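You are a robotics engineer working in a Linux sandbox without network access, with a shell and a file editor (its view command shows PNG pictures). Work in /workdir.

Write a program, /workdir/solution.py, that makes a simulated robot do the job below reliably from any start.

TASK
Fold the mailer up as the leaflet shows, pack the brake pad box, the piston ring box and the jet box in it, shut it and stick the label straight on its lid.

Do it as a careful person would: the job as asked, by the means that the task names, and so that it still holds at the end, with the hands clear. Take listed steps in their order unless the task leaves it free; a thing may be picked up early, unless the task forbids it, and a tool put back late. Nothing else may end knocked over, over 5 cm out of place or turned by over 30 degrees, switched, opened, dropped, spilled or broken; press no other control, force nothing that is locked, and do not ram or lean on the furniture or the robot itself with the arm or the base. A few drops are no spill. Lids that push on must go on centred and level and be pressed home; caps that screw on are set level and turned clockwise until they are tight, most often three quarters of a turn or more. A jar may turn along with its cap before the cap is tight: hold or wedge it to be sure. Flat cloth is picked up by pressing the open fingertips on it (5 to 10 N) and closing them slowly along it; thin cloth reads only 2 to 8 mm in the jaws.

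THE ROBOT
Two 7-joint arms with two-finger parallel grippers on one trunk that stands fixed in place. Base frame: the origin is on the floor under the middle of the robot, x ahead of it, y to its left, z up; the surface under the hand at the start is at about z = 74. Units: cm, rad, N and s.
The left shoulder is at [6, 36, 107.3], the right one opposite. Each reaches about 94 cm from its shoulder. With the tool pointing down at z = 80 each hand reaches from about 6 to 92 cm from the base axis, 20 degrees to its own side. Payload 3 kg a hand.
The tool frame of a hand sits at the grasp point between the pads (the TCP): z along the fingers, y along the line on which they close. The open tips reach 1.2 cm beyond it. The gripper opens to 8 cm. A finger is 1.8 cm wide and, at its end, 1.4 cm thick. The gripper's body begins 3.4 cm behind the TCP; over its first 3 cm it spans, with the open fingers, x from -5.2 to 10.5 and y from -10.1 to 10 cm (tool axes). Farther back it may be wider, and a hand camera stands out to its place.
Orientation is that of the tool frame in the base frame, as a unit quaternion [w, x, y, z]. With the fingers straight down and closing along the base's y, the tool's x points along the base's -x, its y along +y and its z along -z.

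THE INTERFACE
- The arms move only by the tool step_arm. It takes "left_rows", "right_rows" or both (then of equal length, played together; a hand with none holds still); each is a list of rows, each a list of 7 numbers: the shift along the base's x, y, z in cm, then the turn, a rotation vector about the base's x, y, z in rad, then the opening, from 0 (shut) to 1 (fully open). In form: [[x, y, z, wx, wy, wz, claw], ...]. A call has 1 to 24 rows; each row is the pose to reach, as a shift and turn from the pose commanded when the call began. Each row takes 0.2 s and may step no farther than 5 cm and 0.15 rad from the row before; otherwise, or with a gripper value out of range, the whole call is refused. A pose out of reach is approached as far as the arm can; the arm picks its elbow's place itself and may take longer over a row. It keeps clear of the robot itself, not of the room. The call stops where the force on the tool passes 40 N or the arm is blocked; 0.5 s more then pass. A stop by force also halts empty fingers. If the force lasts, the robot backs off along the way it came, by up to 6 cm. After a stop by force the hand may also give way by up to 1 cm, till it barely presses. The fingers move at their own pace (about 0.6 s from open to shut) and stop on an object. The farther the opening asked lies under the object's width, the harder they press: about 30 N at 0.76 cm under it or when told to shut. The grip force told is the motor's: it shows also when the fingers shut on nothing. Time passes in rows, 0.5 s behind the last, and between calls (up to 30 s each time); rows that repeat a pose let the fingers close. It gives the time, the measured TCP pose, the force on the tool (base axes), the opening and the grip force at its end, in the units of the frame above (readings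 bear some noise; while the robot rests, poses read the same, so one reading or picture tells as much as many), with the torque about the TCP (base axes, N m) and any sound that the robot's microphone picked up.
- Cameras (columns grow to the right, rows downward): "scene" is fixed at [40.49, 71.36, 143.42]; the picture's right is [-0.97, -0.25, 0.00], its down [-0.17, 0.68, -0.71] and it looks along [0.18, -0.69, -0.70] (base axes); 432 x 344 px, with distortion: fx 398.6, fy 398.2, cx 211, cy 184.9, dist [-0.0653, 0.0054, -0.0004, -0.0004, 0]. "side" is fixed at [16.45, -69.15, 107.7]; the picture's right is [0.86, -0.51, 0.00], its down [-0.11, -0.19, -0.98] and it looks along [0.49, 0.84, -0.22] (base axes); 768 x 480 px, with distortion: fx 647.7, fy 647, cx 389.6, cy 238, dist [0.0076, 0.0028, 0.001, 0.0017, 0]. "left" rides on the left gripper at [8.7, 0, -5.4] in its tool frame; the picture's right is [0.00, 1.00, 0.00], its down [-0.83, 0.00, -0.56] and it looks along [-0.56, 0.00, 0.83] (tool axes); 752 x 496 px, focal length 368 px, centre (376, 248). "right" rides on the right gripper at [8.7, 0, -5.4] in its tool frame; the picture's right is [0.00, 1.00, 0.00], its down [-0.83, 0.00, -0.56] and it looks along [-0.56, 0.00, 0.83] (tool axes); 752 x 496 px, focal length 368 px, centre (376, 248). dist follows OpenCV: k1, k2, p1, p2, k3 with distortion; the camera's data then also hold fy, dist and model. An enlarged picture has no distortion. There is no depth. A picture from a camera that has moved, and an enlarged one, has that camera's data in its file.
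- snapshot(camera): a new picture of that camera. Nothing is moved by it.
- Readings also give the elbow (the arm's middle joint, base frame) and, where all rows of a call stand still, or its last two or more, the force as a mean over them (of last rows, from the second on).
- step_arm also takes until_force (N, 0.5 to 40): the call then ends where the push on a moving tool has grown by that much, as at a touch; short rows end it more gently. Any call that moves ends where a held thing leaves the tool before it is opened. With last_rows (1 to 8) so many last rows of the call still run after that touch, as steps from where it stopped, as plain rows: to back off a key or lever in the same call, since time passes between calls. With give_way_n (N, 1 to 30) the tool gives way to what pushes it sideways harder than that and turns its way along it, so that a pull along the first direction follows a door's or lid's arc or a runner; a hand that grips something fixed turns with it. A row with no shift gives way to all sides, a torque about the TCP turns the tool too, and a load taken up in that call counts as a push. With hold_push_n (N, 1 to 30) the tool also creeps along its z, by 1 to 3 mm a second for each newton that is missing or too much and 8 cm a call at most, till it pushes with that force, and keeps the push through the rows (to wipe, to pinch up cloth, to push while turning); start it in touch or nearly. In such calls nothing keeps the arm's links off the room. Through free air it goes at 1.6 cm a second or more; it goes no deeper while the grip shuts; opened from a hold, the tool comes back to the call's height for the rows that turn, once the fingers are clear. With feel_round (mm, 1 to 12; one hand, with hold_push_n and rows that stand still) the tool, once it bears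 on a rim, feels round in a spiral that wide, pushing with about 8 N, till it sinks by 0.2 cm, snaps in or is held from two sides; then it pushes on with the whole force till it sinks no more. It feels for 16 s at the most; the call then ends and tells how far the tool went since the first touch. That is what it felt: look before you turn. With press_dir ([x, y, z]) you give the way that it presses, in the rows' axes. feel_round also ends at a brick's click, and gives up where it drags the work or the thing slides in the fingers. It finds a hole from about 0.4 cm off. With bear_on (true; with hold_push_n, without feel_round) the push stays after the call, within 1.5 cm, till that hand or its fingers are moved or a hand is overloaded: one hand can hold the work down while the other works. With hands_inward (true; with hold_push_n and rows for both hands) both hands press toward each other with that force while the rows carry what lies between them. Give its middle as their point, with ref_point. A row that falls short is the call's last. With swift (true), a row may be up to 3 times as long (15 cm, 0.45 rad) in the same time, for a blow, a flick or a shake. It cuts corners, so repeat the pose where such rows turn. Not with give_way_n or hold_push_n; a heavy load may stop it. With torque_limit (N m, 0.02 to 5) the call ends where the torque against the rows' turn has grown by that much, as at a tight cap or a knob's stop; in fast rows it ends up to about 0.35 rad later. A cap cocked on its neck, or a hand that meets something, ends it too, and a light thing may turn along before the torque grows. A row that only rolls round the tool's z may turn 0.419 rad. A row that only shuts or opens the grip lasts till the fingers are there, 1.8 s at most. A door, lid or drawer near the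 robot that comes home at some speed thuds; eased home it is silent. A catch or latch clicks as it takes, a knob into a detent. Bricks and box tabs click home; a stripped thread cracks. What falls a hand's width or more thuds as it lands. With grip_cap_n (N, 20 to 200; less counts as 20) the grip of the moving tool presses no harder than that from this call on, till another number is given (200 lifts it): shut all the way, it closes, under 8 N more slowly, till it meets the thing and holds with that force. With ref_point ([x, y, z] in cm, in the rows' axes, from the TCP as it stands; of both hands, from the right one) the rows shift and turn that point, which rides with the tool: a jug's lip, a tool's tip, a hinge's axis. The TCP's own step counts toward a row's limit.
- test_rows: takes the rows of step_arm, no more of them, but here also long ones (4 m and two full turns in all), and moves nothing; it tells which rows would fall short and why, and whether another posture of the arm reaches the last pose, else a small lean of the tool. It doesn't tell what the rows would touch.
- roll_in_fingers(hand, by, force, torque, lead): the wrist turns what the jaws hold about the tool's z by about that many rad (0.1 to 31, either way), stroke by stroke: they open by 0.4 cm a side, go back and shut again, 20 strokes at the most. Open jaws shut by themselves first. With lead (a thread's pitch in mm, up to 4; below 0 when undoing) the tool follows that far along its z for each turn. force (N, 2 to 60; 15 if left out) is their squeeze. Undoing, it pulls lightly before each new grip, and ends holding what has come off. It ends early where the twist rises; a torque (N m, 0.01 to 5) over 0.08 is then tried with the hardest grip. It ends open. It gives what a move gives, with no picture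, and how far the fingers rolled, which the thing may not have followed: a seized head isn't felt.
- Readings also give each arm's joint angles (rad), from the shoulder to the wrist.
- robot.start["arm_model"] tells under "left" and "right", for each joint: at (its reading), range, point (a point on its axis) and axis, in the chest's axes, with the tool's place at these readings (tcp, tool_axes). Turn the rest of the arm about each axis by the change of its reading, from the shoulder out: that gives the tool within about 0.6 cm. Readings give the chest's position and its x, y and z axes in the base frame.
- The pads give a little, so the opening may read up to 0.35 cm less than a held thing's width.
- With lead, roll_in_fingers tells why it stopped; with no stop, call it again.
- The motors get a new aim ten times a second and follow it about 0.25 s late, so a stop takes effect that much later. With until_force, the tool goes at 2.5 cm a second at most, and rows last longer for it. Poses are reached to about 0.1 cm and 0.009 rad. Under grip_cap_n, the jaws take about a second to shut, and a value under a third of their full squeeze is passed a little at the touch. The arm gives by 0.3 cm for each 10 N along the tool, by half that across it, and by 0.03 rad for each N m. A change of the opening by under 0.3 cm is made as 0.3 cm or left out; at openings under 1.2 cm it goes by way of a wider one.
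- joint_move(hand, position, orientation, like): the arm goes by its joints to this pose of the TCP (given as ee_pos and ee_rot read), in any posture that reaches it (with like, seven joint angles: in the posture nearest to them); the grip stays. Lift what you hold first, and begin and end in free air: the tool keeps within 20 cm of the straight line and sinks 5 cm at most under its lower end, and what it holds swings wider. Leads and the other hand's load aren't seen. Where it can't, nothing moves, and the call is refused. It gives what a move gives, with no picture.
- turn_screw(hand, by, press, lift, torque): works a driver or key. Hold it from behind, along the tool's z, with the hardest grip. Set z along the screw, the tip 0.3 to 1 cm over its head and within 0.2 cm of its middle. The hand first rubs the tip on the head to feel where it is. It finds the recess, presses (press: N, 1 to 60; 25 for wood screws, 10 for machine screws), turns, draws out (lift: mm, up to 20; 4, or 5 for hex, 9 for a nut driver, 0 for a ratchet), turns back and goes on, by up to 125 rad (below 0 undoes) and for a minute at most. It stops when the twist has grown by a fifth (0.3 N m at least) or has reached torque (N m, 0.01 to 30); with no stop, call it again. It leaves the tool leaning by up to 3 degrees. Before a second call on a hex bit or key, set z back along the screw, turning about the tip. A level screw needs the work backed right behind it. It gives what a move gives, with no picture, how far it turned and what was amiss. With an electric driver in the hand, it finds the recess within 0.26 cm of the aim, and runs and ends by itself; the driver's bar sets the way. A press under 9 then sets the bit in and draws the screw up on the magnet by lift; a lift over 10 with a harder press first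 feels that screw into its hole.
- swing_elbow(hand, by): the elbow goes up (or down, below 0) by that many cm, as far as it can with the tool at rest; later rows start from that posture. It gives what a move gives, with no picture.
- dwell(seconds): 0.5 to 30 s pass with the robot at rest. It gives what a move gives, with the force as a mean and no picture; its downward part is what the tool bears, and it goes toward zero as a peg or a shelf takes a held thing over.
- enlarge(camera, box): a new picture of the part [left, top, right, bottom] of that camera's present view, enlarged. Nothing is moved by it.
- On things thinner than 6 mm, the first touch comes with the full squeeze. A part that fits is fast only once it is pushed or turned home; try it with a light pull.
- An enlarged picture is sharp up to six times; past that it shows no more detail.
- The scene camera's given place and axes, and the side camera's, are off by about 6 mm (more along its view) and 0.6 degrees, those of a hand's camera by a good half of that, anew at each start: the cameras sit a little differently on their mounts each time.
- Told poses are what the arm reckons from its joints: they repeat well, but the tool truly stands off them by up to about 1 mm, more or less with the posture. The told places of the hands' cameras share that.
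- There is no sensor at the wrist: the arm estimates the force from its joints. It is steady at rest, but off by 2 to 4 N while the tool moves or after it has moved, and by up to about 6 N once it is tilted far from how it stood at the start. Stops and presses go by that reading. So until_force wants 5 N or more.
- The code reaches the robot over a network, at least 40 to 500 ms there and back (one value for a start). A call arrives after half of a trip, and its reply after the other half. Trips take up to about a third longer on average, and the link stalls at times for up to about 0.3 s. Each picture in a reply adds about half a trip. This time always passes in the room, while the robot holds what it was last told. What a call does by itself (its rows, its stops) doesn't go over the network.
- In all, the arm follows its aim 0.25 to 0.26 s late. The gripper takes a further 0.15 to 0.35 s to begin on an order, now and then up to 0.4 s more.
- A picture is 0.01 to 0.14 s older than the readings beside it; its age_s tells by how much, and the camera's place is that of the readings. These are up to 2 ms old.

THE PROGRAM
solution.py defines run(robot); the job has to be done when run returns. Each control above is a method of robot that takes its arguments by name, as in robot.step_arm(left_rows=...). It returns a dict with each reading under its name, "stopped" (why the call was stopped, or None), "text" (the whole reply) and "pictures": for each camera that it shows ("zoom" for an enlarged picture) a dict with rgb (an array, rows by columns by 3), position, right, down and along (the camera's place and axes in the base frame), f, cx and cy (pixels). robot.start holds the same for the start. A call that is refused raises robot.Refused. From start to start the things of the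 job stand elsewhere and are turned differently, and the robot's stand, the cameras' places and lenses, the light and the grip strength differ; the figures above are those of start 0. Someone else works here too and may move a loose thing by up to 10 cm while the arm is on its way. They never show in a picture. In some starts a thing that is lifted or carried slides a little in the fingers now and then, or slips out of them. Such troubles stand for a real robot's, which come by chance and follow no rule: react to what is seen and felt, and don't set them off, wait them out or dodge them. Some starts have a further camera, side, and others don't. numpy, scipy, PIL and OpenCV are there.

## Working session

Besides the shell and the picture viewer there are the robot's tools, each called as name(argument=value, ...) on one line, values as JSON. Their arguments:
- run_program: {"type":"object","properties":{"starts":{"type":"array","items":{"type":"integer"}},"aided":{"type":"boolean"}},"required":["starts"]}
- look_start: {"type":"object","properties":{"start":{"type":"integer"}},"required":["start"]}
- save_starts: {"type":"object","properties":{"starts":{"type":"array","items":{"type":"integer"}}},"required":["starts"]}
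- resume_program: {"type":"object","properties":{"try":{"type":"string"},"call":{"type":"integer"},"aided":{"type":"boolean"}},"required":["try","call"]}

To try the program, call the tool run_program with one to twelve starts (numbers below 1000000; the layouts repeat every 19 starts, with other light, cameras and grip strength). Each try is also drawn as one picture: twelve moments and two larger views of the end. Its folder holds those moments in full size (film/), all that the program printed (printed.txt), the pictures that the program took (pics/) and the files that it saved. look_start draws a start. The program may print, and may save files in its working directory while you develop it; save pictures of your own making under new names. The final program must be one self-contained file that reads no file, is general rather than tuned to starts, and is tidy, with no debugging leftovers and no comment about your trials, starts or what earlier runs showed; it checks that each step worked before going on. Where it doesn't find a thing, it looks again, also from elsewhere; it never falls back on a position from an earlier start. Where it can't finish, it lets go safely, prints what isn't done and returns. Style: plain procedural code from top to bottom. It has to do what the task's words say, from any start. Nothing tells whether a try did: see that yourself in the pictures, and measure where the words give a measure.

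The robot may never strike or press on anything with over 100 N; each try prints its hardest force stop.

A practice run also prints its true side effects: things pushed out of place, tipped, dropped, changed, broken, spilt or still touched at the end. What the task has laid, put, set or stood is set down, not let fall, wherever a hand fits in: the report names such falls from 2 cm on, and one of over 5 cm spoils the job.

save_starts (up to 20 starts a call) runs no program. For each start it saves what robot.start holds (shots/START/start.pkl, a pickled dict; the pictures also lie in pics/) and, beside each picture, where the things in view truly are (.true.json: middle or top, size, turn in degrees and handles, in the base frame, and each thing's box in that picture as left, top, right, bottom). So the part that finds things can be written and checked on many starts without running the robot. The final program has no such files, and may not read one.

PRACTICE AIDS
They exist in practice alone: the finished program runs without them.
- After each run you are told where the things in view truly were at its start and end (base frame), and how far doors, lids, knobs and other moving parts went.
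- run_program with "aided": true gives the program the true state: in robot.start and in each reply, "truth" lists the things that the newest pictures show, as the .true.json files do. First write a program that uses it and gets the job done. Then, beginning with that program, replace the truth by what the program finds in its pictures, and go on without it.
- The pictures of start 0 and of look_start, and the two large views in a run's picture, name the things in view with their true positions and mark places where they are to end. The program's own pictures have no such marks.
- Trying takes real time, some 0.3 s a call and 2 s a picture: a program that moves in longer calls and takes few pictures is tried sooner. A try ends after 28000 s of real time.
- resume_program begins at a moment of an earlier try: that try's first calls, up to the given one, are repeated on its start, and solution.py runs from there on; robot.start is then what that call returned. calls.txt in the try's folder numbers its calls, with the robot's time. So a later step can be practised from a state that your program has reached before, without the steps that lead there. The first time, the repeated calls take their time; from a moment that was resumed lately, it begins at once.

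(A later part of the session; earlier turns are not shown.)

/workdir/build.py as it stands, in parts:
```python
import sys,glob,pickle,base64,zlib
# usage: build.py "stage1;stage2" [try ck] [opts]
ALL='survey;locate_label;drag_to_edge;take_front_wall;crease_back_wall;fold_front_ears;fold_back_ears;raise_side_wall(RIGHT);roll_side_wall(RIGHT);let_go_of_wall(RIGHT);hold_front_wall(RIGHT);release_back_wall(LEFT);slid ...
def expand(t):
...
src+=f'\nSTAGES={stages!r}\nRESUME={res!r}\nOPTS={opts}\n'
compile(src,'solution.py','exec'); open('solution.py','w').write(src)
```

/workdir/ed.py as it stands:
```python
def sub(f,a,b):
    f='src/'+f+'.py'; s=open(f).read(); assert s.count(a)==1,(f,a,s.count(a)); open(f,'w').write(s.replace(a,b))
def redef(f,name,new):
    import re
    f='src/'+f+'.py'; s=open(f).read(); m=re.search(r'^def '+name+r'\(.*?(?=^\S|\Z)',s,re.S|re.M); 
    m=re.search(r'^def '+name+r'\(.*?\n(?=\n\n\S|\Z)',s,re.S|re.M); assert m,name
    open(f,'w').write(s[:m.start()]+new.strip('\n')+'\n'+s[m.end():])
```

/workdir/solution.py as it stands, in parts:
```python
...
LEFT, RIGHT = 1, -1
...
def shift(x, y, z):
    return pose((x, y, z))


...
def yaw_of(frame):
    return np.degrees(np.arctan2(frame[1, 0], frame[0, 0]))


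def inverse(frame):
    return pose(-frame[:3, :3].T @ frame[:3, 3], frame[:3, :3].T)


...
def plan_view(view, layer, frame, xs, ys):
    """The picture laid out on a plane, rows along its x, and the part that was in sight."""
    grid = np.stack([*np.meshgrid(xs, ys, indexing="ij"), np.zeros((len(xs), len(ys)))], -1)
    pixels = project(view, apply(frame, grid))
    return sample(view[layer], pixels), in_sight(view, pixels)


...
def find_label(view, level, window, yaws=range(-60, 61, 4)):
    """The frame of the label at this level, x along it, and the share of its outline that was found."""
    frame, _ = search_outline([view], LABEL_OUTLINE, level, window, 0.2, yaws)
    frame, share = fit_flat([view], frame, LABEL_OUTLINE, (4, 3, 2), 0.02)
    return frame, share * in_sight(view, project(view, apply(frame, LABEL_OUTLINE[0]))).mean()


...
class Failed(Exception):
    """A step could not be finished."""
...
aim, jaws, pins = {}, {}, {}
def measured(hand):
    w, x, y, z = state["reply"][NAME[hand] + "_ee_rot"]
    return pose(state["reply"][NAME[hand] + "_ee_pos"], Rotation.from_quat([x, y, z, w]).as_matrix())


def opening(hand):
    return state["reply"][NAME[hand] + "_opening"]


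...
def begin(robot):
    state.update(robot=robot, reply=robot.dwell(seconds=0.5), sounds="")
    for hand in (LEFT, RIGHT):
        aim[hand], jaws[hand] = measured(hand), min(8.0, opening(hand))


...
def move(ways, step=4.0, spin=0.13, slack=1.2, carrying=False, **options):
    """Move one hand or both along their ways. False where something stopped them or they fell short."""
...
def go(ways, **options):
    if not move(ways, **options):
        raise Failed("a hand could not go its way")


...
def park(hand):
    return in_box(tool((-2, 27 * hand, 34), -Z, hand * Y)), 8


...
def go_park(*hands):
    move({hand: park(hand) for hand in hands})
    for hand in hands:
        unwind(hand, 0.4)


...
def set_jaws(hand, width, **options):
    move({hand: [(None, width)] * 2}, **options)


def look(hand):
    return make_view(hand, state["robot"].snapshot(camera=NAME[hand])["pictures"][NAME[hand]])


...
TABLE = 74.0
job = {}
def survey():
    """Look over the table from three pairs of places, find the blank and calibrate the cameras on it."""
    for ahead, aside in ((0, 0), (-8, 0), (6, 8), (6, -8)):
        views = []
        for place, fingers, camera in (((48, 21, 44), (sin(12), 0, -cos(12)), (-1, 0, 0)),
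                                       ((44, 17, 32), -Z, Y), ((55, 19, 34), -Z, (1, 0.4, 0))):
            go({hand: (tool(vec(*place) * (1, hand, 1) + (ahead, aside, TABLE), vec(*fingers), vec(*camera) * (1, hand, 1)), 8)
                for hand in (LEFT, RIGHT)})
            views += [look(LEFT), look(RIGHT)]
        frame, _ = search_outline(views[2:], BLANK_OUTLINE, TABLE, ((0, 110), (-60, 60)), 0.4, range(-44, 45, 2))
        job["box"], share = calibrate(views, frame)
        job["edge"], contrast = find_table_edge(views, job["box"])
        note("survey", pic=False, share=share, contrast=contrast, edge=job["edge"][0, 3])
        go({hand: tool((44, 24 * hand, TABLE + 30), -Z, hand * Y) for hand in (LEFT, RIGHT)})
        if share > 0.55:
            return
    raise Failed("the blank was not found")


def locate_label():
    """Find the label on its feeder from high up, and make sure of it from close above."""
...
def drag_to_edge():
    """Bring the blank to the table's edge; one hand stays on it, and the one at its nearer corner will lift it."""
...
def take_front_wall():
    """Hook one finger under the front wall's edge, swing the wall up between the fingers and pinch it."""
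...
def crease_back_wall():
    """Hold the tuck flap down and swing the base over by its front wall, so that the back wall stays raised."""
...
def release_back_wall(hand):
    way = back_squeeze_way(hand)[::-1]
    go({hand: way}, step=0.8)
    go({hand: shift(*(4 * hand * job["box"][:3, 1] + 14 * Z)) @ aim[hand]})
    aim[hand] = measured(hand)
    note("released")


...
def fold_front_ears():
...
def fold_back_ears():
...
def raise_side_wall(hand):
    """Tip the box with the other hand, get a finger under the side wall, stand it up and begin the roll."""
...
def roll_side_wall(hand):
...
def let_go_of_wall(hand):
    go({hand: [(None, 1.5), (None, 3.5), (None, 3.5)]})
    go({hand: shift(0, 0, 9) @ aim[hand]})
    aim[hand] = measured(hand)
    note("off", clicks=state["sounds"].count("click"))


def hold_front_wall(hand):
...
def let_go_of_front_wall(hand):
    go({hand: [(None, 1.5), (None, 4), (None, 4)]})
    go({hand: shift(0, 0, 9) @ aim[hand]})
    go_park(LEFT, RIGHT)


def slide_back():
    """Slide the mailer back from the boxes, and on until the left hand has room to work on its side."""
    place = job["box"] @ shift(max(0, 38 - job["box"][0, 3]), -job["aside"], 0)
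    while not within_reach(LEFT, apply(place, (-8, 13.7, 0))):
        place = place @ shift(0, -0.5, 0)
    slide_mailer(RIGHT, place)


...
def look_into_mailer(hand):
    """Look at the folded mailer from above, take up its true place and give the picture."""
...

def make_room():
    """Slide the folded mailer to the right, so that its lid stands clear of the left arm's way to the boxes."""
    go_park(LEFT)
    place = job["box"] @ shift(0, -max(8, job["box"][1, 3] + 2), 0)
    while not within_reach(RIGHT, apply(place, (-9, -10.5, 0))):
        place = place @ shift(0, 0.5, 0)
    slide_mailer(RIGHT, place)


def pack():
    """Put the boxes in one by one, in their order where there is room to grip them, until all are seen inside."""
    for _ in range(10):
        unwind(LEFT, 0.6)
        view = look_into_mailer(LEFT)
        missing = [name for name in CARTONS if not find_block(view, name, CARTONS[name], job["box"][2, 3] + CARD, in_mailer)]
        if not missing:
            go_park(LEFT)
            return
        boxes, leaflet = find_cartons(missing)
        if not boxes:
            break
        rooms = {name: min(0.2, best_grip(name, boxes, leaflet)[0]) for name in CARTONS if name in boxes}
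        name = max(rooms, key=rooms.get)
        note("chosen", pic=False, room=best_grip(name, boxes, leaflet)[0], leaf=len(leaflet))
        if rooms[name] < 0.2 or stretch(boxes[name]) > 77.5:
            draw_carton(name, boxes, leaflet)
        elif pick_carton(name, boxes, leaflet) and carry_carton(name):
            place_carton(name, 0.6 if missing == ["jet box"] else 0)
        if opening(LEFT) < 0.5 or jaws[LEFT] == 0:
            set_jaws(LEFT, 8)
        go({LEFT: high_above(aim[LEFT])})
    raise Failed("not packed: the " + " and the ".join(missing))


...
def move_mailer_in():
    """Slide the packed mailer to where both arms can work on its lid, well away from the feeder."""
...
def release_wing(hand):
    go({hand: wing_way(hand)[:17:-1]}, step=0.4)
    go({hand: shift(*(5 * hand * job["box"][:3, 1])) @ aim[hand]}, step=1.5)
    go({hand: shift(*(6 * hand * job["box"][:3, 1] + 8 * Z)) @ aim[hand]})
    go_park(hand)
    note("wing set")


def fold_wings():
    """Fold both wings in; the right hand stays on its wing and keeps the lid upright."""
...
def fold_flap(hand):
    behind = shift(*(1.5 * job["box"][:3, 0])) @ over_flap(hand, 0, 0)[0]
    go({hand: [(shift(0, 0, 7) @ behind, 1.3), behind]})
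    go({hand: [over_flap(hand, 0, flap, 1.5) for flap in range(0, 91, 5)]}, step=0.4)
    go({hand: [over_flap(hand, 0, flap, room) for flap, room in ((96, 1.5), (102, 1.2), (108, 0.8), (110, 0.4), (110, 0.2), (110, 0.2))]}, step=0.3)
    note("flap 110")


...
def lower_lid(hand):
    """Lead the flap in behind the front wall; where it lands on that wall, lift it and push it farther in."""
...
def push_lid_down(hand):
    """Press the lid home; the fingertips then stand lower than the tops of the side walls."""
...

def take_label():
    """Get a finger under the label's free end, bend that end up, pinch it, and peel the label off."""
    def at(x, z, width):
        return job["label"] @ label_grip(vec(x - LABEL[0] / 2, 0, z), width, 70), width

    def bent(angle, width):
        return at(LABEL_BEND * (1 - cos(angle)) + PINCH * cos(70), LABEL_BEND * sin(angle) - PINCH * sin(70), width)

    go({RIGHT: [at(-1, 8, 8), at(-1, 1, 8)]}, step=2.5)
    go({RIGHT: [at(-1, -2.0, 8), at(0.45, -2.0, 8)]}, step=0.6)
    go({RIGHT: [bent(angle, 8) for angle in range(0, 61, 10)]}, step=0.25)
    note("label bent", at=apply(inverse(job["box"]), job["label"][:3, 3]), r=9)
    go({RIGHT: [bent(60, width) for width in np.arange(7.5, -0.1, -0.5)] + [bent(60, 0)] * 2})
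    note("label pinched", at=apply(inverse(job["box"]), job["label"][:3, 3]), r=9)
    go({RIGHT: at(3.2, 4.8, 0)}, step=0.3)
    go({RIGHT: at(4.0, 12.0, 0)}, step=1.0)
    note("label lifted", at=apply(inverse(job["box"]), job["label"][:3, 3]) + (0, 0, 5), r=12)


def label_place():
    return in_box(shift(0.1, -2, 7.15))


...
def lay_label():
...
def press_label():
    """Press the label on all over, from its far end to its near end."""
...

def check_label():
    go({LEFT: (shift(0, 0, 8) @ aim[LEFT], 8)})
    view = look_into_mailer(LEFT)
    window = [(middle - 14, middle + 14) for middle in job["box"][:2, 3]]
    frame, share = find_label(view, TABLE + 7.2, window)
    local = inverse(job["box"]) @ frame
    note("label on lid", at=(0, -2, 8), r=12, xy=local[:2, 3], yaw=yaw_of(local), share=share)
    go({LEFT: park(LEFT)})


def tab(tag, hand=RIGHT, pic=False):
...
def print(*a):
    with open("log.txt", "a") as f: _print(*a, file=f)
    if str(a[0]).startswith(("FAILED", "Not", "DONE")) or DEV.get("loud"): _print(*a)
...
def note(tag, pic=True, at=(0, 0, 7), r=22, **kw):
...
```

View /tmp/a.jpg

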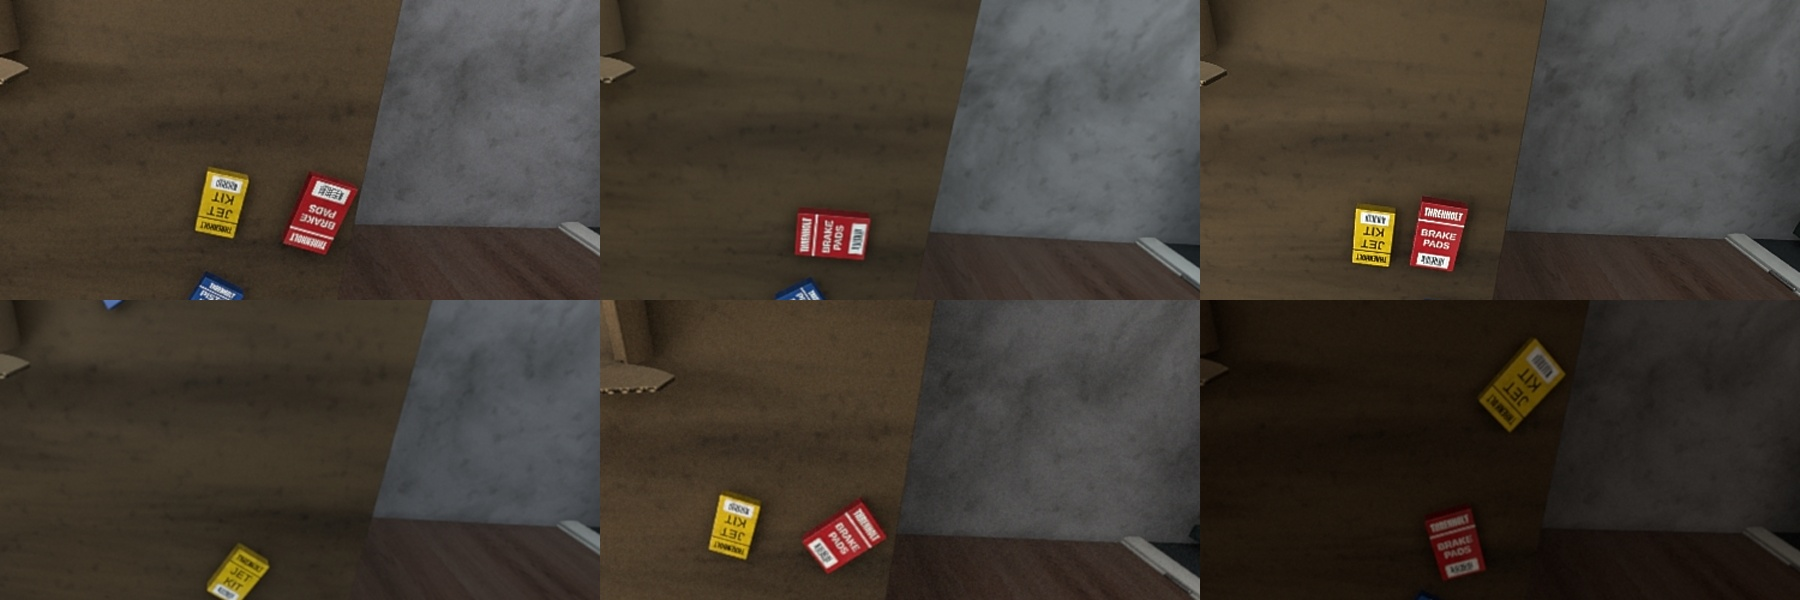

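```bash
cd /workdir && python3 - <<'E'
import cv2,glob,numpy as np,json
I=[]
for f in """runs/070_start4/pics/327_left.png
runs/070_start6/pics/329_left.png
runs/070_start7/pics/320_left.png
runs/070_start11/pics/415_left.png
runs/069_start1/pics/311_left.png
runs/070_start5/pics/313_left.png""".split():
    im=cv2.imread(f)[250:,:380][::-1,::-1]; im=np.clip(im*(200/np.percentile(im,97)),0,255).astype(np.uint8)
    I.append(cv2.resize(im,(500,324),interpolation=cv2.INTER_CUBIC))
cv2.imwrite('/tmp/a.jpg',np.vstack([np.hstack(I[:3]),np.hstack(I[3:])]))
E
```

```text
(no output)
```

View /tmp/a.jpg

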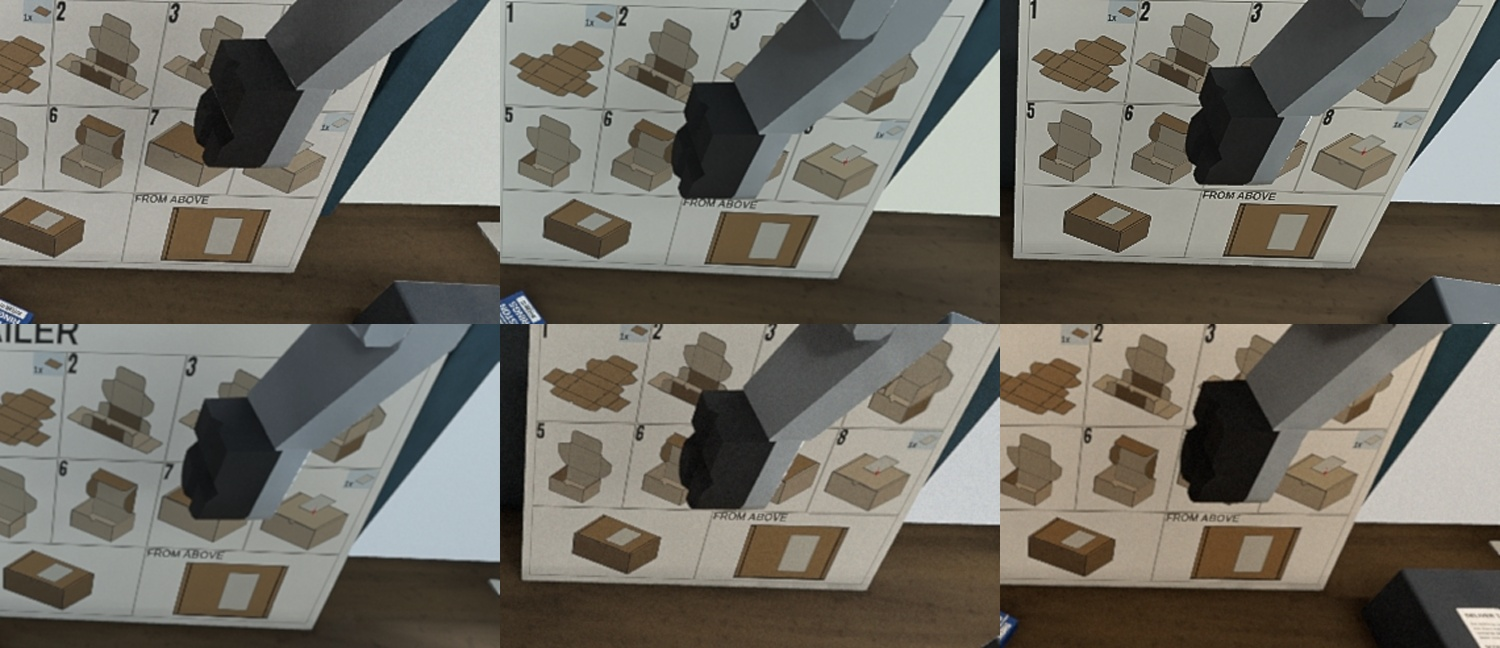

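```bash
cd /workdir && cat ed.py && python3 - <<'E'
exec(open('ed.py').read())
sub('g_label','def take_label():','def peel_label():')
sub('g_label','''def label_place():''','''def label_on_feeder(view):
    """Whether the label's place is still much lighter than the feeder's top behind it."""
    place, behind = (np.median(plan_view(view, "light", job["label"], start + np.arange(0, 4, 0.5), np.arange(-2.5, 2.6, 0.5))[0])
                     for start in (0, 5))
    note("feeder", pic=False, ratio=place / behind)
    return place > 1.35 * behind


def take_label():
    for _ in range(3):
        locate_label()
        peel_label()
        if not label_on_feeder(look(RIGHT)):
            return
    raise Failed("the label did not come off its feeder")


def label_place():''')
redef('g_label','check_label','''def check_label():
    go({LEFT: (shift(0, 0, 8) @ aim[LEFT], 8)})
    view = look_into_mailer(LEFT)
    go({LEFT: park(LEFT)})
    frame, share = find_label(view, TABLE + 7.2, [(middle - 14, middle + 14) for middle in job["box"][:2, 3]])
    off = inverse(label_place()) @ frame
    note("label on lid", at=(0, -2, 8), r=12, xy=off[:2, 3], yaw=yaw_of(off), share=share)
    if share < 0.6 or np.linalg.norm(off[:2, 3]) > 1.5 or abs(yaw_of(off)) > 4:
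        raise Failed("the label does not lie straight in its place")
''')
sub('e_pack','''def make_room():''','''def set_down():
    """Lower a box that the left hand still holds till it stands, and let go of it."""
    if opening(LEFT) > 3:
        move({LEFT: shift(0, 0, job["box"][2, 3] + 1.9 - aim[LEFT][2, 3]) @ aim[LEFT]}, step=0.5, until_force=8)
    set_jaws(LEFT, 8)


def make_room():''')
sub('e_pack','''        if opening(LEFT) < 0.5 or jaws[LEFT] == 0:
            set_jaws(LEFT, 8)
''','''        if jaws[LEFT] == 0:
            set_down()
''')
open('src/h_run.py','w').write('''

# ---------------------------------------------------------------- the job

def fold_side_wall(hand):
    raise_side_wall(hand)
    roll_side_wall(hand)
    let_go_of_wall(hand)


def fold_mailer():
    survey()
    locate_label()
    drag_to_edge()
    take_front_wall()
    crease_back_wall()
    fold_front_ears()
    fold_back_ears()
    fold_side_wall(RIGHT)
    hold_front_wall(RIGHT)
    release_back_wall(LEFT)
    slide_back()
    fold_side_wall(LEFT)
    make_room()
    let_go_of_front_wall(RIGHT)


def shut_mailer():
    move_mailer_in()
    fold_wings()
    fold_flap(LEFT)
    release_wing(RIGHT)
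    lower_lid(LEFT)
    push_lid_down(LEFT)
    look_into_mailer(LEFT)
    go_park(LEFT)


def label_mailer():
    take_label()
    lay_label()
    press_label()
    check_label()


def let_go():
    """Set down a box that is still held, open the fingers and draw both hands clear."""
    pins.clear()
    for hand in (LEFT, RIGHT):
        aim[hand] = measured(hand)
    if jaws[LEFT] == 0 and opening(LEFT) > 3:
        set_down()
    for hand in (LEFT, RIGHT):
        set_jaws(hand, min(8, opening(hand) + 2))
        move({hand: aim[hand] @ shift(0, 0, -6)}, step=1.0)
        move({hand: shift(0, 0, 10) @ aim[hand]}, step=2.0)


def run(robot):
    begin(robot)
    left_to_do = ["folding the mailer", "packing the boxes", "shutting the lid", "sticking the label on"]
    try:
        fold_mailer()
        left_to_do.pop(0)
        pack()
        left_to_do.pop(0)
        shut_mailer()
        left_to_do.pop(0)
        label_mailer()
        print("The mailer is folded, packed, shut and labelled.")
    except (Failed, robot.Refused) as trouble:
        print(f"Stopped because {trouble}. Not done: {', '.join(left_to_do)}.")
        let_go()
''')
s=open('build.py').read().replace("locate_label( );take_label","take_label"); open('build.py','w').write(s)
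E
cat > final.py <<'E'
import glob,re,ast
src=''.join(open(f).read() for f in sorted(glob.glob('src/[a-h]_*.py')))
src=''.join(l for l in src.splitlines(True) if not re.match(r'\s*(note|tab|arms)\(',l))
src=src.replace('job["edge"], contrast = find_table_edge','job["edge"], _ = find_table_edge')
compile(src,'solution.py','exec'); open('solution.py','w').write(src); print(len(src.splitlines()),'lines')
E
python3 final.py; python3 build.py ".."
```

```text
def sub(f,a,b):
    f='src/'+f+'.py'; s=open(f).read(); assert s.count(a)==1,(f,a,s.count(a)); open(f,'w').write(s.replace(a,b))
def redef(f,name,new):
    import re
    f='src/'+f+'.py'; s=open(f).read(); m=re.search(r'^def '+name+r'\(.*?(?=^\S|\Z)',s,re.S|re.M); 
    m=re.search(r'^def '+name+r'\(.*?\n(?=\n\n\S|\Z)',s,re.S|re.M); assert m,name
    open(f,'w').write(s[:m.start()]+new.strip('\n')+'\n'+s[m.end():])
1693 lines
```

run_program(starts=[32,33,54,55,19,41], aided=true)

```text
start 32: the program ran to its end; ended at 1225 s after 579 calls; force stops 0; side effects: none; picture: runs/075_start32/film.png
truly, at the start (base frame, cm): mailer middle [44.4, -2.0, 74.1], turned -108.0 degrees; brake pad box middle [61.9, 22.3, 74.9], turned -104.0 degrees; mailer inside top [44.8, -2.1, 74.3], turned -108.0 degrees; piston ring box middle [74.5, 12.7, 74.8], turned 131.0 degrees; jet box middle [65.7, 13.8, 74.8], turned -81.0 degrees; label middle [58.7, -30.8, 81.5], turned -75.0 degrees; label feeder middle [62.6, -29.7, 77.7], turned -75.0 degrees; mailer right lid wing middle [59.2, -18.8, 74.1], turned to 0.0 degrees (shut 90.0, open 0.0); mailer left inner wall middle [51.0, 18.1, 74.1], turned to 0.0 degrees (shut 90.0, open 0.0); mailer right back ear middle [49.7, -16.6, 74.1], turned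 to 0.0 degrees (shut 90.0, open 0.0); mailer lid middle [62.7, -8.0, 74.1], turned to -0.0 degrees (shut 90.0, open 0.0); mailer left wall top middle [49.8, 14.4, 74.1], turned to 0.0 degrees (shut 90.0, open 0.0); mailer tuck flap middle [71.4, -10.8, 74.1], turned to -0.0 degrees (shut 90.0, open 0.0); mailer back wall middle [53.7, -5.0, 74.1], turned to -0.0 degrees (shut 90.0, open 0.0); mailer left outer wall middle [48.6, 10.8, 74.1], turned to 0.0 degrees (shut 90.0, open 0.0); mailer right wall top middle [39.0, -18.4, 74.1], turned to 0.0 degrees (shut 90.0, open 0.0)
truly, at the end (base frame, cm): mailer middle [46.5, -0.8, 74.1], turned -91.0 degrees; brake pad box middle [46.7, 2.9, 75.2], turned -92.0 degrees; mailer inside top [46.9, -0.9, 74.3], turned -91.0 degrees; piston ring box middle [48.8, -4.6, 75.1], turned 88.0 degrees; jet box middle [43.8, -3.8, 75.1], turned -2.0 degrees; label middle [46.4, -2.9, 81.2], turned -92.0 degrees; mailer left wall top middle [46.7, 8.7, 81.3], turned to 88.0 degrees (shut 90.0, open 0.0); mailer right wall top middle [46.2, -10.4, 81.3], turned to 88.5 degrees (shut 90.0, open 0.0); mailer left outer wall middle [46.7, 9.0, 77.7], turned to 89.6 degrees (shut 90.0, open 0.0); mailer right outer wall middle [46.2, -10.7, 77.7], turned to 89.6 degrees (shut 90.0, open 0.0); mailer left lid wing middle [46.8, 7.5, 78.4], turned to 98.0 degrees (shut 90.0, open 0.0); mailer left front ear middle [43.3, 8.7, 77.6], turned to 90.0 degrees (shut 90.0, open 0.0); mailer right front ear middle [42.8, -10.3, 77.6], turned to 89.9 degrees (shut 90.0, open 0.0); mailer left inner wall middle [46.7, 8.3, 77.8], turned to 91.4 degrees (shut 90.0, open 0.0); mailer right lid wing middle [46.4, -8.9, 78.4], turned to 103.1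 degrees (shut 90.0, open 0.0); mailer right inner wall middle [46.2, -10.0, 77.8], turned to 90.9 degrees (shut 90.0, open 0.0)
truly, parts that move: mailer right lid wing turns from 90 (shut) to 0 (open) degrees: 0 at the start, -4.4 to 172 on the way, 103.1 at the end; mailer left inner wall turns from 90 (shut) to 0 (open) degrees: 0 at the start, 0 to 108.4 on the way, 91.4 at the end; mailer right back ear turns from 90 (shut) to 0 (open) degrees: 0 at the start, 0 to 172 on the way, 89.8 at the end; mailer lid turns from 90 (shut) to 0 (open) degrees: -0 at the start, -7.3 to 91.5 on the way, 91.5 at the end; mailer left wall top turns from 90 (shut) to 0 (open) degrees: 0 at the start, -0.3 to 98.6 on the way, 88 at the end; mailer tuck flap turns from 90 (shut) to 0 (open) degrees: -0 at the start, -0.8 to 114.4 on the way, 88.1 at the end; mailer back wall turns from 90 (shut) to 0 (open) degrees: -0 at the start, -0 to 133.4 on the way, 90.7 at the end; mailer left outer wall turns from 90 (shut) to 0 (open) degrees: 0 at the start, -0.4 to 90.6 on the way, 89.6 at the end
DONE 579

start 33: the program ran to its end; ended at 1145 s after 518 calls; force stops 0; side effects: none; picture: runs/075_start33/film.png
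truly, at the start (base frame, cm): mailer middle [50.0, -6.6, 74.1], turned -83.0 degrees; brake pad box middle [64.8, 22.0, 74.9], turned -59.0 degrees; mailer inside top [50.4, -6.5, 74.3], turned -83.0 degrees; piston ring box middle [79.0, 12.2, 74.8], turned 110.0 degrees; jet box middle [77.7, 23.9, 74.8], turned -19.0 degrees; label middle [74.1, -32.9, 81.5], turned -108.0 degrees; mailer right wall top middle [52.2, -23.7, 74.1], turned to 0.0 degrees (shut 90.0, open 0.0); mailer right inner wall middle [52.6, -27.5, 74.1], turned to 0.0 degrees (shut 90.0, open 0.0); mailer right outer wall middle [51.7, -19.9, 74.1], turned to 0.0 degrees (shut 90.0, open 0.0); mailer right back ear middle [61.0, -17.6, 74.1], turned to 0.0 degrees (shut 90.0, open 0.0); mailer left inner wall middle [47.4, 14.4, 74.1], turned to 0.0 degrees (shut 90.0, open 0.0); mailer right front ear middle [42.0, -19.9, 74.1], turned to -0.0 degrees (shut 90.0, open 0.0); mailer left wall top middle [47.9, 10.6, 74.1], turned to 0.0 degrees (shut 90.0, open 0.0); mailer right lid wing middle [70.6, -15.5, 74.1], turned to 0.0 degrees (shut 90.0, open 0.0); mailer back wall middle [59.7, -5.4, 74.1], turned to -0.0 degrees (shut 90.0, open 0.0); mailer left back ear middle [58.0, 6.8, 74.1], turned to 0.0 degrees (shut 90.0, open 0.0)
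truly, at the end (base frame, cm): mailer middle [46.7, -2.0, 74.1], turned -90.0 degrees; brake pad box middle [46.7, 2.0, 75.2], turned -95.0 degrees; mailer inside top [47.1, -2.0, 74.3], turned -90.0 degrees; piston ring box middle [49.2, -5.7, 75.1], turned 85.0 degrees; jet box middle [43.9, -4.7, 75.1], turned -1.0 degrees; label middle [46.4, -3.9, 81.2], turned -90.0 degrees; mailer right wall top middle [46.6, -11.5, 81.3], turned to 88.1 degrees (shut 90.0, open 0.0); mailer left wall top middle [46.7, 7.5, 81.3], turned to 88.9 degrees (shut 90.0, open 0.0); mailer right outer wall middle [46.6, -11.9, 77.7], turned to 89.6 degrees (shut 90.0, open 0.0); mailer left outer wall middle [46.7, 7.9, 77.7], turned to 89.6 degrees (shut 90.0, open 0.0); mailer right front ear middle [43.2, -11.5, 77.6], turned to 89.9 degrees (shut 90.0, open 0.0); mailer right lid wing middle [46.8, -10.1, 78.4], turned to 103.1 degrees (shut 90.0, open 0.0); mailer right inner wall middle [46.6, -11.1, 77.8], turned to 91.3 degrees (shut 90.0, open 0.0); mailer left lid wing middle [46.8, 6.3, 78.4], turned to 97.9 degrees (shut 90.0, open 0.0); mailer left front ear middle [43.3, 7.5, 77.6], turned to 90.0 degrees (shut 90.0, open 0.0); mailer left inner wall middle [46.7, 7.1, 77.8], turned to 90.5 degrees (shut 90.0, open 0.0)
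truly, parts that move: mailer right wall top turns from 90 (shut) to 0 (open) degrees: 0 at the start, -0.3 to 98.6 on the way, 88.1 at the end; mailer right inner wall turns from 90 (shut) to 0 (open) degrees: 0 at the start, 0 to 105.6 on the way, 91.3 at the end; mailer right outer wall turns from 90 (shut) to 0 (open) degrees: 0 at the start, -0.2 to 90.6 on the way, 89.6 at the end; mailer right back ear turns from 90 (shut) to 0 (open) degrees: 0 at the start, 0 to 172 on the way, 89.8 at the end; mailer left inner wall turns from 90 (shut) to 0 (open) degrees: 0 at the start, 0 to 107 on the way, 90.5 at the end; mailer right front ear turns from 90 (shut) to 0 (open) degrees: -0 at the start, -40.8 to 172 on the way, 89.9 at the end; mailer left wall top turns from 90 (shut) to 0 (open) degrees: 0 at the start, -0.3 to 99.3 on the way, 88.9 at the end; mailer right lid wing turns from 90 (shut) to 0 (open) degrees: 0 at the start, -4.2 to 172 on the way, 103.1 at the end
DONE 518

start 54: the program ran to its end; ended at 1166 s after 530 calls; force stops 0; side effects: none; picture: runs/075_start54/film.png
truly, at the start (base frame, cm): mailer middle [40.5, -6.9, 74.1], turned -99.0 degrees; brake pad box middle [57.3, 16.9, 74.9], turned 71.0 degrees; mailer inside top [40.9, -7.0, 74.3], turned -99.0 degrees; piston ring box middle [68.6, 14.4, 74.8], turned 147.0 degrees; jet box middle [60.0, 8.4, 74.8], turned -85.0 degrees; label middle [56.4, -37.9, 81.5], turned -70.0 degrees; label feeder middle [60.2, -36.5, 77.7], turned -70.0 degrees; mailer right lid wing middle [57.8, -21.1, 74.1], turned to 0.0 degrees (shut 90.0, open 0.0); mailer right back ear middle [48.1, -20.5, 74.1], turned to 0.0 degrees (shut 90.0, open 0.0); green bowl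 gasket middle [59.5, -55.5, 75.6], turned -90.0 degrees; gasket rest middle [59.5, -55.5, 74.7], turned -90.0 degrees; mailer lid middle [59.5, -9.8, 74.1], turned to -0.0 degrees (shut 90.0, open 0.0); mailer tuck flap middle [68.6, -11.2, 74.1], turned to -0.0 degrees (shut 90.0, open 0.0); mailer right inner wall middle [37.3, -27.8, 74.1], turned to 0.0 degrees (shut 90.0, open 0.0); mailer right wall top middle [37.9, -24.0, 74.1], turned to 0.0 degrees (shut 90.0, open 0.0); washed float bowl middle [48.0, -55.5, 75.8], turned -90.0 degrees
truly, at the end (base frame, cm): mailer middle [46.5, -2.2, 74.1], turned -92.0 degrees; brake pad box middle [46.6, 1.9, 75.2], turned 86.0 degrees; mailer inside top [46.9, -2.2, 74.3], turned -92.0 degrees; piston ring box middle [49.0, -6.1, 75.1], turned 177.0 degrees; jet box middle [44.0, -5.0, 75.1], turned -2.0 degrees; label middle [46.4, -4.0, 81.2], turned -92.0 degrees; mailer right wall top middle [46.2, -11.7, 81.3], turned to 88.6 degrees (shut 90.0, open 0.0); mailer left wall top middle [46.7, 7.3, 81.3], turned to 87.8 degrees (shut 90.0, open 0.0); mailer right outer wall middle [46.2, -12.0, 77.7], turned to 89.6 degrees (shut 90.0, open 0.0); mailer left outer wall middle [46.7, 7.7, 77.7], turned to 89.6 degrees (shut 90.0, open 0.0); mailer right front ear middle [42.8, -11.6, 77.6], turned to 89.9 degrees (shut 90.0, open 0.0); mailer right lid wing middle [46.4, -10.3, 78.4], turned to 103.1 degrees (shut 90.0, open 0.0); mailer right inner wall middle [46.2, -11.3, 77.8], turned to 90.8 degrees (shut 90.0, open 0.0); mailer left lid wing middle [46.8, 6.2, 78.4], turned to 97.2 degrees (shut 90.0, open 0.0); mailer left front ear middle [43.3, 7.4, 77.6], turned to 90.0 degrees (shut 90.0, open 0.0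); mailer left inner wall middle [46.7, 7.0, 77.8], turned to 91.7 degrees (shut 90.0, open 0.0)
truly, parts that move: mailer right lid wing turns from 90 (shut) to 0 (open) degrees: 0 at the start, -4.4 to 172 on the way, 103.1 at the end; mailer right back ear turns from 90 (shut) to 0 (open) degrees: 0 at the start, 0 to 172 on the way, 89.9 at the end; mailer lid turns from 90 (shut) to 0 (open) degrees: -0 at the start, -4.4 to 91.5 on the way, 91.5 at the end; mailer tuck flap turns from 90 (shut) to 0 (open) degrees: -0 at the start, -0.9 to 114.2 on the way, 88.1 at the end; mailer right inner wall turns from 90 (shut) to 0 (open) degrees: 0 at the start, 0 to 108.6 on the way, 90.8 at the end; mailer right wall top turns from 90 (shut) to 0 (open) degrees: 0 at the start, -0.3 to 94.5 on the way, 88.6 at the end; mailer left inner wall turns from 90 (shut) to 0 (open) degrees: 0 at the start, 0 to 108.2 on the way, 91.7 at the end; mailer right outer wall turns from 90 (shut) to 0 (open) degrees: 0 at the start, -0.5 to 90.9 on the way, 89.6 at the end
DONE 530

start 55: the program ran to its end; ended at 1201 s after 519 calls; force stops 0; side effects: none; picture: runs/075_start55/film.png
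truly, at the start (base frame, cm): mailer middle [41.1, -2.2, 74.1], turned -86.0 degrees; brake pad box middle [52.9, 29.2, 74.9], turned -86.0 degrees; mailer inside top [41.5, -2.2, 74.3], turned -86.0 degrees; piston ring box middle [67.9, 18.8, 74.8], turned -25.0 degrees; jet box middle [53.3, 22.0, 74.8], turned -87.0 degrees; label middle [58.8, -26.2, 81.5], turned -108.0 degrees; mailer right lid wing middle [61.1, -12.4, 74.1], turned to 0.0 degrees (shut 90.0, open 0.0); label feeder middle [62.6, -27.4, 77.7], turned -108.0 degrees; mailer left inner wall middle [39.8, 18.8, 74.1], turned to 0.0 degrees (shut 90.0, open 0.0); mailer right back ear middle [51.4, -13.9, 74.1], turned to 0.0 degrees (shut 90.0, open 0.0); mailer left wall top middle [40.1, 15.0, 74.1], turned to 0.0 degrees (shut 90.0, open 0.0); mailer lid middle [60.3, -1.1, 74.1], turned to -0.0 degrees (shut 90.0, open 0.0); mailer back wall middle [50.8, -1.7, 74.1], turned to -0.0 degrees (shut 90.0, open 0.0); mailer leaflet middle [82.6, 2.0, 88.5], turned -90.0 degrees; mailer tuck flap middle [69.5, -0.5, 74.1], turned to -0.0 degrees (shut 90.0, open 0.0); mailer left back ear middle [49.9, 10.6, 74.1], turned to 0.0 degrees (shut 90.0, open 0.0)
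truly, at the end (base frame, cm): mailer middle [46.4, 3.6, 74.1], turned -91.0 degrees; brake pad box middle [46.6, 7.9, 75.2], turned -92.0 degrees; mailer inside top [46.8, 3.6, 74.3], turned -91.0 degrees; piston ring box middle [48.8, -0.2, 75.1], turned -3.0 degrees; jet box middle [44.0, 0.9, 75.1], turned -3.0 degrees; label middle [46.2, 1.7, 81.2], turned -91.0 degrees; mailer right wall top middle [46.2, -5.9, 81.3], turned to 88.3 degrees (shut 90.0, open 0.0); mailer left wall top middle [46.6, 13.1, 81.3], turned to 87.9 degrees (shut 90.0, open 0.0); mailer right outer wall middle [46.2, -6.3, 77.7], turned to 89.6 degrees (shut 90.0, open 0.0); mailer left outer wall middle [46.6, 13.4, 77.7], turned to 89.6 degrees (shut 90.0, open 0.0); mailer right front ear middle [42.8, -5.8, 77.6], turned to 90.0 degrees (shut 90.0, open 0.0); mailer right lid wing middle [46.4, -4.5, 78.4], turned to 103.1 degrees (shut 90.0, open 0.0); mailer right inner wall middle [46.2, -5.5, 77.8], turned to 91.1 degrees (shut 90.0, open 0.0); mailer left lid wing middle [46.7, 11.9, 78.4], turned to 98.5 degrees (shut 90.0, open 0.0); mailer left front ear middle [43.2, 13.1, 77.6], turned to 90.0 degrees (shut 90.0, open 0.0); mailer left inner wall middle [46.6, 12.7, 77.8], turned to 91.5 degrees (shut 90.0, open 0.0)
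truly, parts that move: mailer right lid wing turns from 90 (shut) to 0 (open) degrees: 0 at the start, -4.3 to 172 on the way, 103.1 at the end; mailer left inner wall turns from 90 (shut) to 0 (open) degrees: 0 at the start, 0 to 109.8 on the way, 91.5 at the end; mailer right back ear turns from 90 (shut) to 0 (open) degrees: 0 at the start, 0 to 172 on the way, 89.6 at the end; mailer left wall top turns from 90 (shut) to 0 (open) degrees: 0 at the start, -0.3 to 99.1 on the way, 87.9 at the end; mailer lid turns from 90 (shut) to 0 (open) degrees: -0 at the start, -7 to 91.5 on the way, 91.4 at the end; mailer back wall turns from 90 (shut) to 0 (open) degrees: -0 at the start, -0 to 132.8 on the way, 90.9 at the end; mailer tuck flap turns from 90 (shut) to 0 (open) degrees: -0 at the start, -0.7 to 114.4 on the way, 88.3 at the end; mailer left back ear turns from 90 (shut) to 0 (open) degrees: 0 at the start, 0 to 172 on the way, 90 at the end
DONE 519

start 19: the program ran to its end; ended at 1067 s after 519 calls; force stops 0; side effects: none; picture: runs/075_start19/film.png
truly, at the start (base frame, cm): mailer middle [49.4, 1.0, 74.1], turned -87.0 degrees; brake pad box middle [58.8, 34.4, 74.9], turned -2.0 degrees; mailer inside top [49.8, 1.0, 74.3], turned -87.0 degrees; piston ring box middle [67.0, 32.9, 74.8], turned -112.0 degrees; jet box middle [69.6, 21.7, 74.8], turned -85.0 degrees; label middle [71.1, -24.0, 81.5], turned -107.0 degrees; mailer right back ear middle [59.6, -10.7, 74.1], turned to 0.0 degrees (shut 90.0, open 0.0); mailer right inner wall middle [50.6, -20.1, 74.1], turned to 0.0 degrees (shut 90.0, open 0.0); mailer right wall top middle [50.3, -16.3, 74.1], turned to 0.0 degrees (shut 90.0, open 0.0); mailer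 right outer wall middle [50.1, -12.4, 74.1], turned to 0.0 degrees (shut 90.0, open 0.0); label feeder middle [75.0, -25.2, 77.7], turned -107.0 degrees; mailer right lid wing middle [69.3, -9.3, 74.1], turned to 0.0 degrees (shut 90.0, open 0.0); mailer left inner wall middle [48.2, 22.0, 74.1], turned to 0.0 degrees (shut 90.0, open 0.0); mailer left wall top middle [48.4, 18.2, 74.1], turned to 0.0 degrees (shut 90.0, open 0.0); mailer right front ear middle [40.5, -11.8, 74.1], turned to -0.0 degrees (shut 90.0, open 0.0); mailer back wall middle [59.1, 1.5, 74.1], turned to -0.0 degrees (shut 90.0, open 0.0)
truly, at the end (base frame, cm): mailer middle [46.3, 5.9, 74.1], turned -91.0 degrees; brake pad box middle [46.4, 10.1, 75.2], turned 86.0 degrees; mailer inside top [46.7, 5.9, 74.3], turned -91.0 degrees; piston ring box middle [48.6, 2.5, 75.1], turned -93.0 degrees; jet box middle [43.6, 3.2, 75.1], turned -2.0 degrees; label middle [46.2, 3.9, 81.2], turned -92.0 degrees; mailer right wall top middle [46.1, -3.6, 81.3], turned to 88.7 degrees (shut 90.0, open 0.0); mailer left wall top middle [46.6, 15.4, 81.3], turned to 88.5 degrees (shut 90.0, open 0.0); mailer right outer wall middle [46.1, -4.0, 77.7], turned to 89.6 degrees (shut 90.0, open 0.0); mailer left outer wall middle [46.6, 15.7, 77.7], turned to 89.6 degrees (shut 90.0, open 0.0); mailer left lid wing middle [46.7, 14.2, 78.4], turned to 96.8 degrees (shut 90.0, open 0.0); mailer right front ear middle [42.7, -3.5, 77.6], turned to 90.0 degrees (shut 90.0, open 0.0); mailer left front ear middle [43.1, 15.4, 77.6], turned to 90.0 degrees (shut 90.0, open 0.0); mailer right lid wing middle [46.3, -2.2, 78.4], turned to 103.0 degrees (shut 90.0, open 0.0); mailer right inner wall middle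 [46.1, -3.3, 77.8], turned to 90.7 degrees (shut 90.0, open 0.0); mailer left inner wall middle [46.5, 15.0, 77.8], turned to 91.0 degrees (shut 90.0, open 0.0)
truly, parts that move: mailer right back ear turns from 90 (shut) to 0 (open) degrees: 0 at the start, 0 to 172 on the way, 89.6 at the end; mailer right inner wall turns from 90 (shut) to 0 (open) degrees: 0 at the start, 0 to 105.3 on the way, 90.7 at the end; mailer right wall top turns from 90 (shut) to 0 (open) degrees: 0 at the start, -0.3 to 98.1 on the way, 88.7 at the end; mailer right outer wall turns from 90 (shut) to 0 (open) degrees: 0 at the start, -0.5 to 90.6 on the way, 89.6 at the end; mailer right lid wing turns from 90 (shut) to 0 (open) degrees: 0 at the start, -5 to 172 on the way, 103 at the end; mailer left inner wall turns from 90 (shut) to 0 (open) degrees: 0 at the start, 0 to 108.7 on the way, 91 at the end; mailer left wall top turns from 90 (shut) to 0 (open) degrees: 0 at the start, -0.3 to 98.3 on the way, 88.5 at the end; mailer right front ear turns from 90 (shut) to 0 (open) degrees: -0 at the start, -41.2 to 172 on the way, 90 at the end
DONE 519

start 41: the program ran to its end; ended at 1216 s after 515 calls; force stops 0; side effects: none; picture: runs/075_start41/film.png
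truly, at the start (base frame, cm): mailer middle [48.6, -11.9, 74.1], turned -72.0 degrees; brake pad box middle [54.6, 18.9, 74.9], turned -107.0 degrees; mailer inside top [49.0, -11.7, 74.3], turned -72.0 degrees; piston ring box middle [74.1, 15.2, 74.8], turned 80.0 degrees; jet box middle [64.2, 17.4, 74.8], turned 9.0 degrees; label middle [60.6, -40.9, 81.5], turned -61.0 degrees; label feeder middle [64.2, -38.9, 77.7], turned -61.0 degrees; mailer right inner wall middle [55.3, -31.9, 74.1], turned to -0.0 degrees (shut 90.0, open 0.0); mailer right wall top middle [54.1, -28.3, 74.2], turned to -0.0 degrees (shut 90.0, open 0.0); mailer right outer wall middle [52.8, -24.6, 74.1], turned to 0.0 degrees (shut 90.0, open 0.0); mailer right back ear middle [61.6, -20.5, 74.2], turned to 0.0 degrees (shut 90.0, open 0.0); mailer right front ear middle [43.4, -26.5, 74.1], turned to -0.0 degrees (shut 90.0, open 0.0); mailer left lid wing middle [63.3, 5.0, 74.2], turned to 0.0 degrees (shut 90.0, open 0.0); mailer right lid wing middle [70.5, -16.6, 74.2], turned to 0.0 degrees (shut 90.0, open 0.0); mailer left back ear middle [53.8, 2.8, 74.2], turned to 0.0 degrees (shut 90.0, open 0.0); mailer back wall middle [57.8, -8.8, 74.2], turned to 0.0 degrees (shut 90.0, open 0.0)
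truly, at the end (base frame, cm): mailer middle [47.2, -2.0, 74.1], turned -90.0 degrees; brake pad box middle [47.3, 2.0, 75.2], turned -93.0 degrees; mailer inside top [47.6, -2.0, 74.3], turned -90.0 degrees; piston ring box middle [49.7, -5.3, 75.1], turned 89.0 degrees; jet box middle [44.7, -4.8, 75.1], turned -1.0 degrees; label middle [47.1, -4.2, 81.2], turned -89.0 degrees; mailer right wall top middle [47.1, -11.5, 81.3], turned to 89.2 degrees (shut 90.0, open 0.0); mailer left wall top middle [47.2, 7.5, 81.3], turned to 88.6 degrees (shut 90.0, open 0.0); mailer right outer wall middle [47.1, -11.8, 77.7], turned to 89.6 degrees (shut 90.0, open 0.0); mailer left outer wall middle [47.2, 7.9, 77.7], turned to 89.6 degrees (shut 90.0, open 0.0); mailer right front ear middle [43.7, -11.5, 77.6], turned to 90.0 degrees (shut 90.0, open 0.0); mailer right lid wing middle [47.2, -10.1, 78.4], turned to 103.1 degrees (shut 90.0, open 0.0); mailer right inner wall middle [47.1, -11.1, 77.8], turned to 90.3 degrees (shut 90.0, open 0.0); mailer left lid wing middle [47.4, 6.4, 78.4], turned to 96.9 degrees (shut 90.0, open 0.0); mailer left front ear middle [43.8, 7.5, 77.6], turned to 90.0 degrees (shut 90.0, open 0.0); mailer left inner wall middle [47.2, 7.1, 77.8], turned to 90.9 degrees (shut 90.0, open 0.0)
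truly, parts that move: mailer right inner wall turns from 90 (shut) to 0 (open) degrees: -0 at the start, -0 to 107 on the way, 90.3 at the end; mailer right wall top turns from 90 (shut) to 0 (open) degrees: -0 at the start, -0.3 to 98.7 on the way, 89.2 at the end; mailer right outer wall turns from 90 (shut) to 0 (open) degrees: 0 at the start, -0.4 to 90.6 on the way, 89.6 at the end; mailer right back ear turns from 90 (shut) to 0 (open) degrees: 0 at the start, 0 to 172 on the way, 89.9 at the end; mailer right front ear turns from 90 (shut) to 0 (open) degrees: -0 at the start, -39 to 172 on the way, 90 at the end; mailer left lid wing turns from 90 (shut) to 0 (open) degrees: 0 at the start, -6.4 to 162.6 on the way, 96.9 at the end; mailer right lid wing turns from 90 (shut) to 0 (open) degrees: 0 at the start, -4.9 to 172 on the way, 103.1 at the end; mailer left back ear turns from 90 (shut) to 0 (open) degrees: 0 at the start, 0 to 172 on the way, 90 at the end
DONE 515
```

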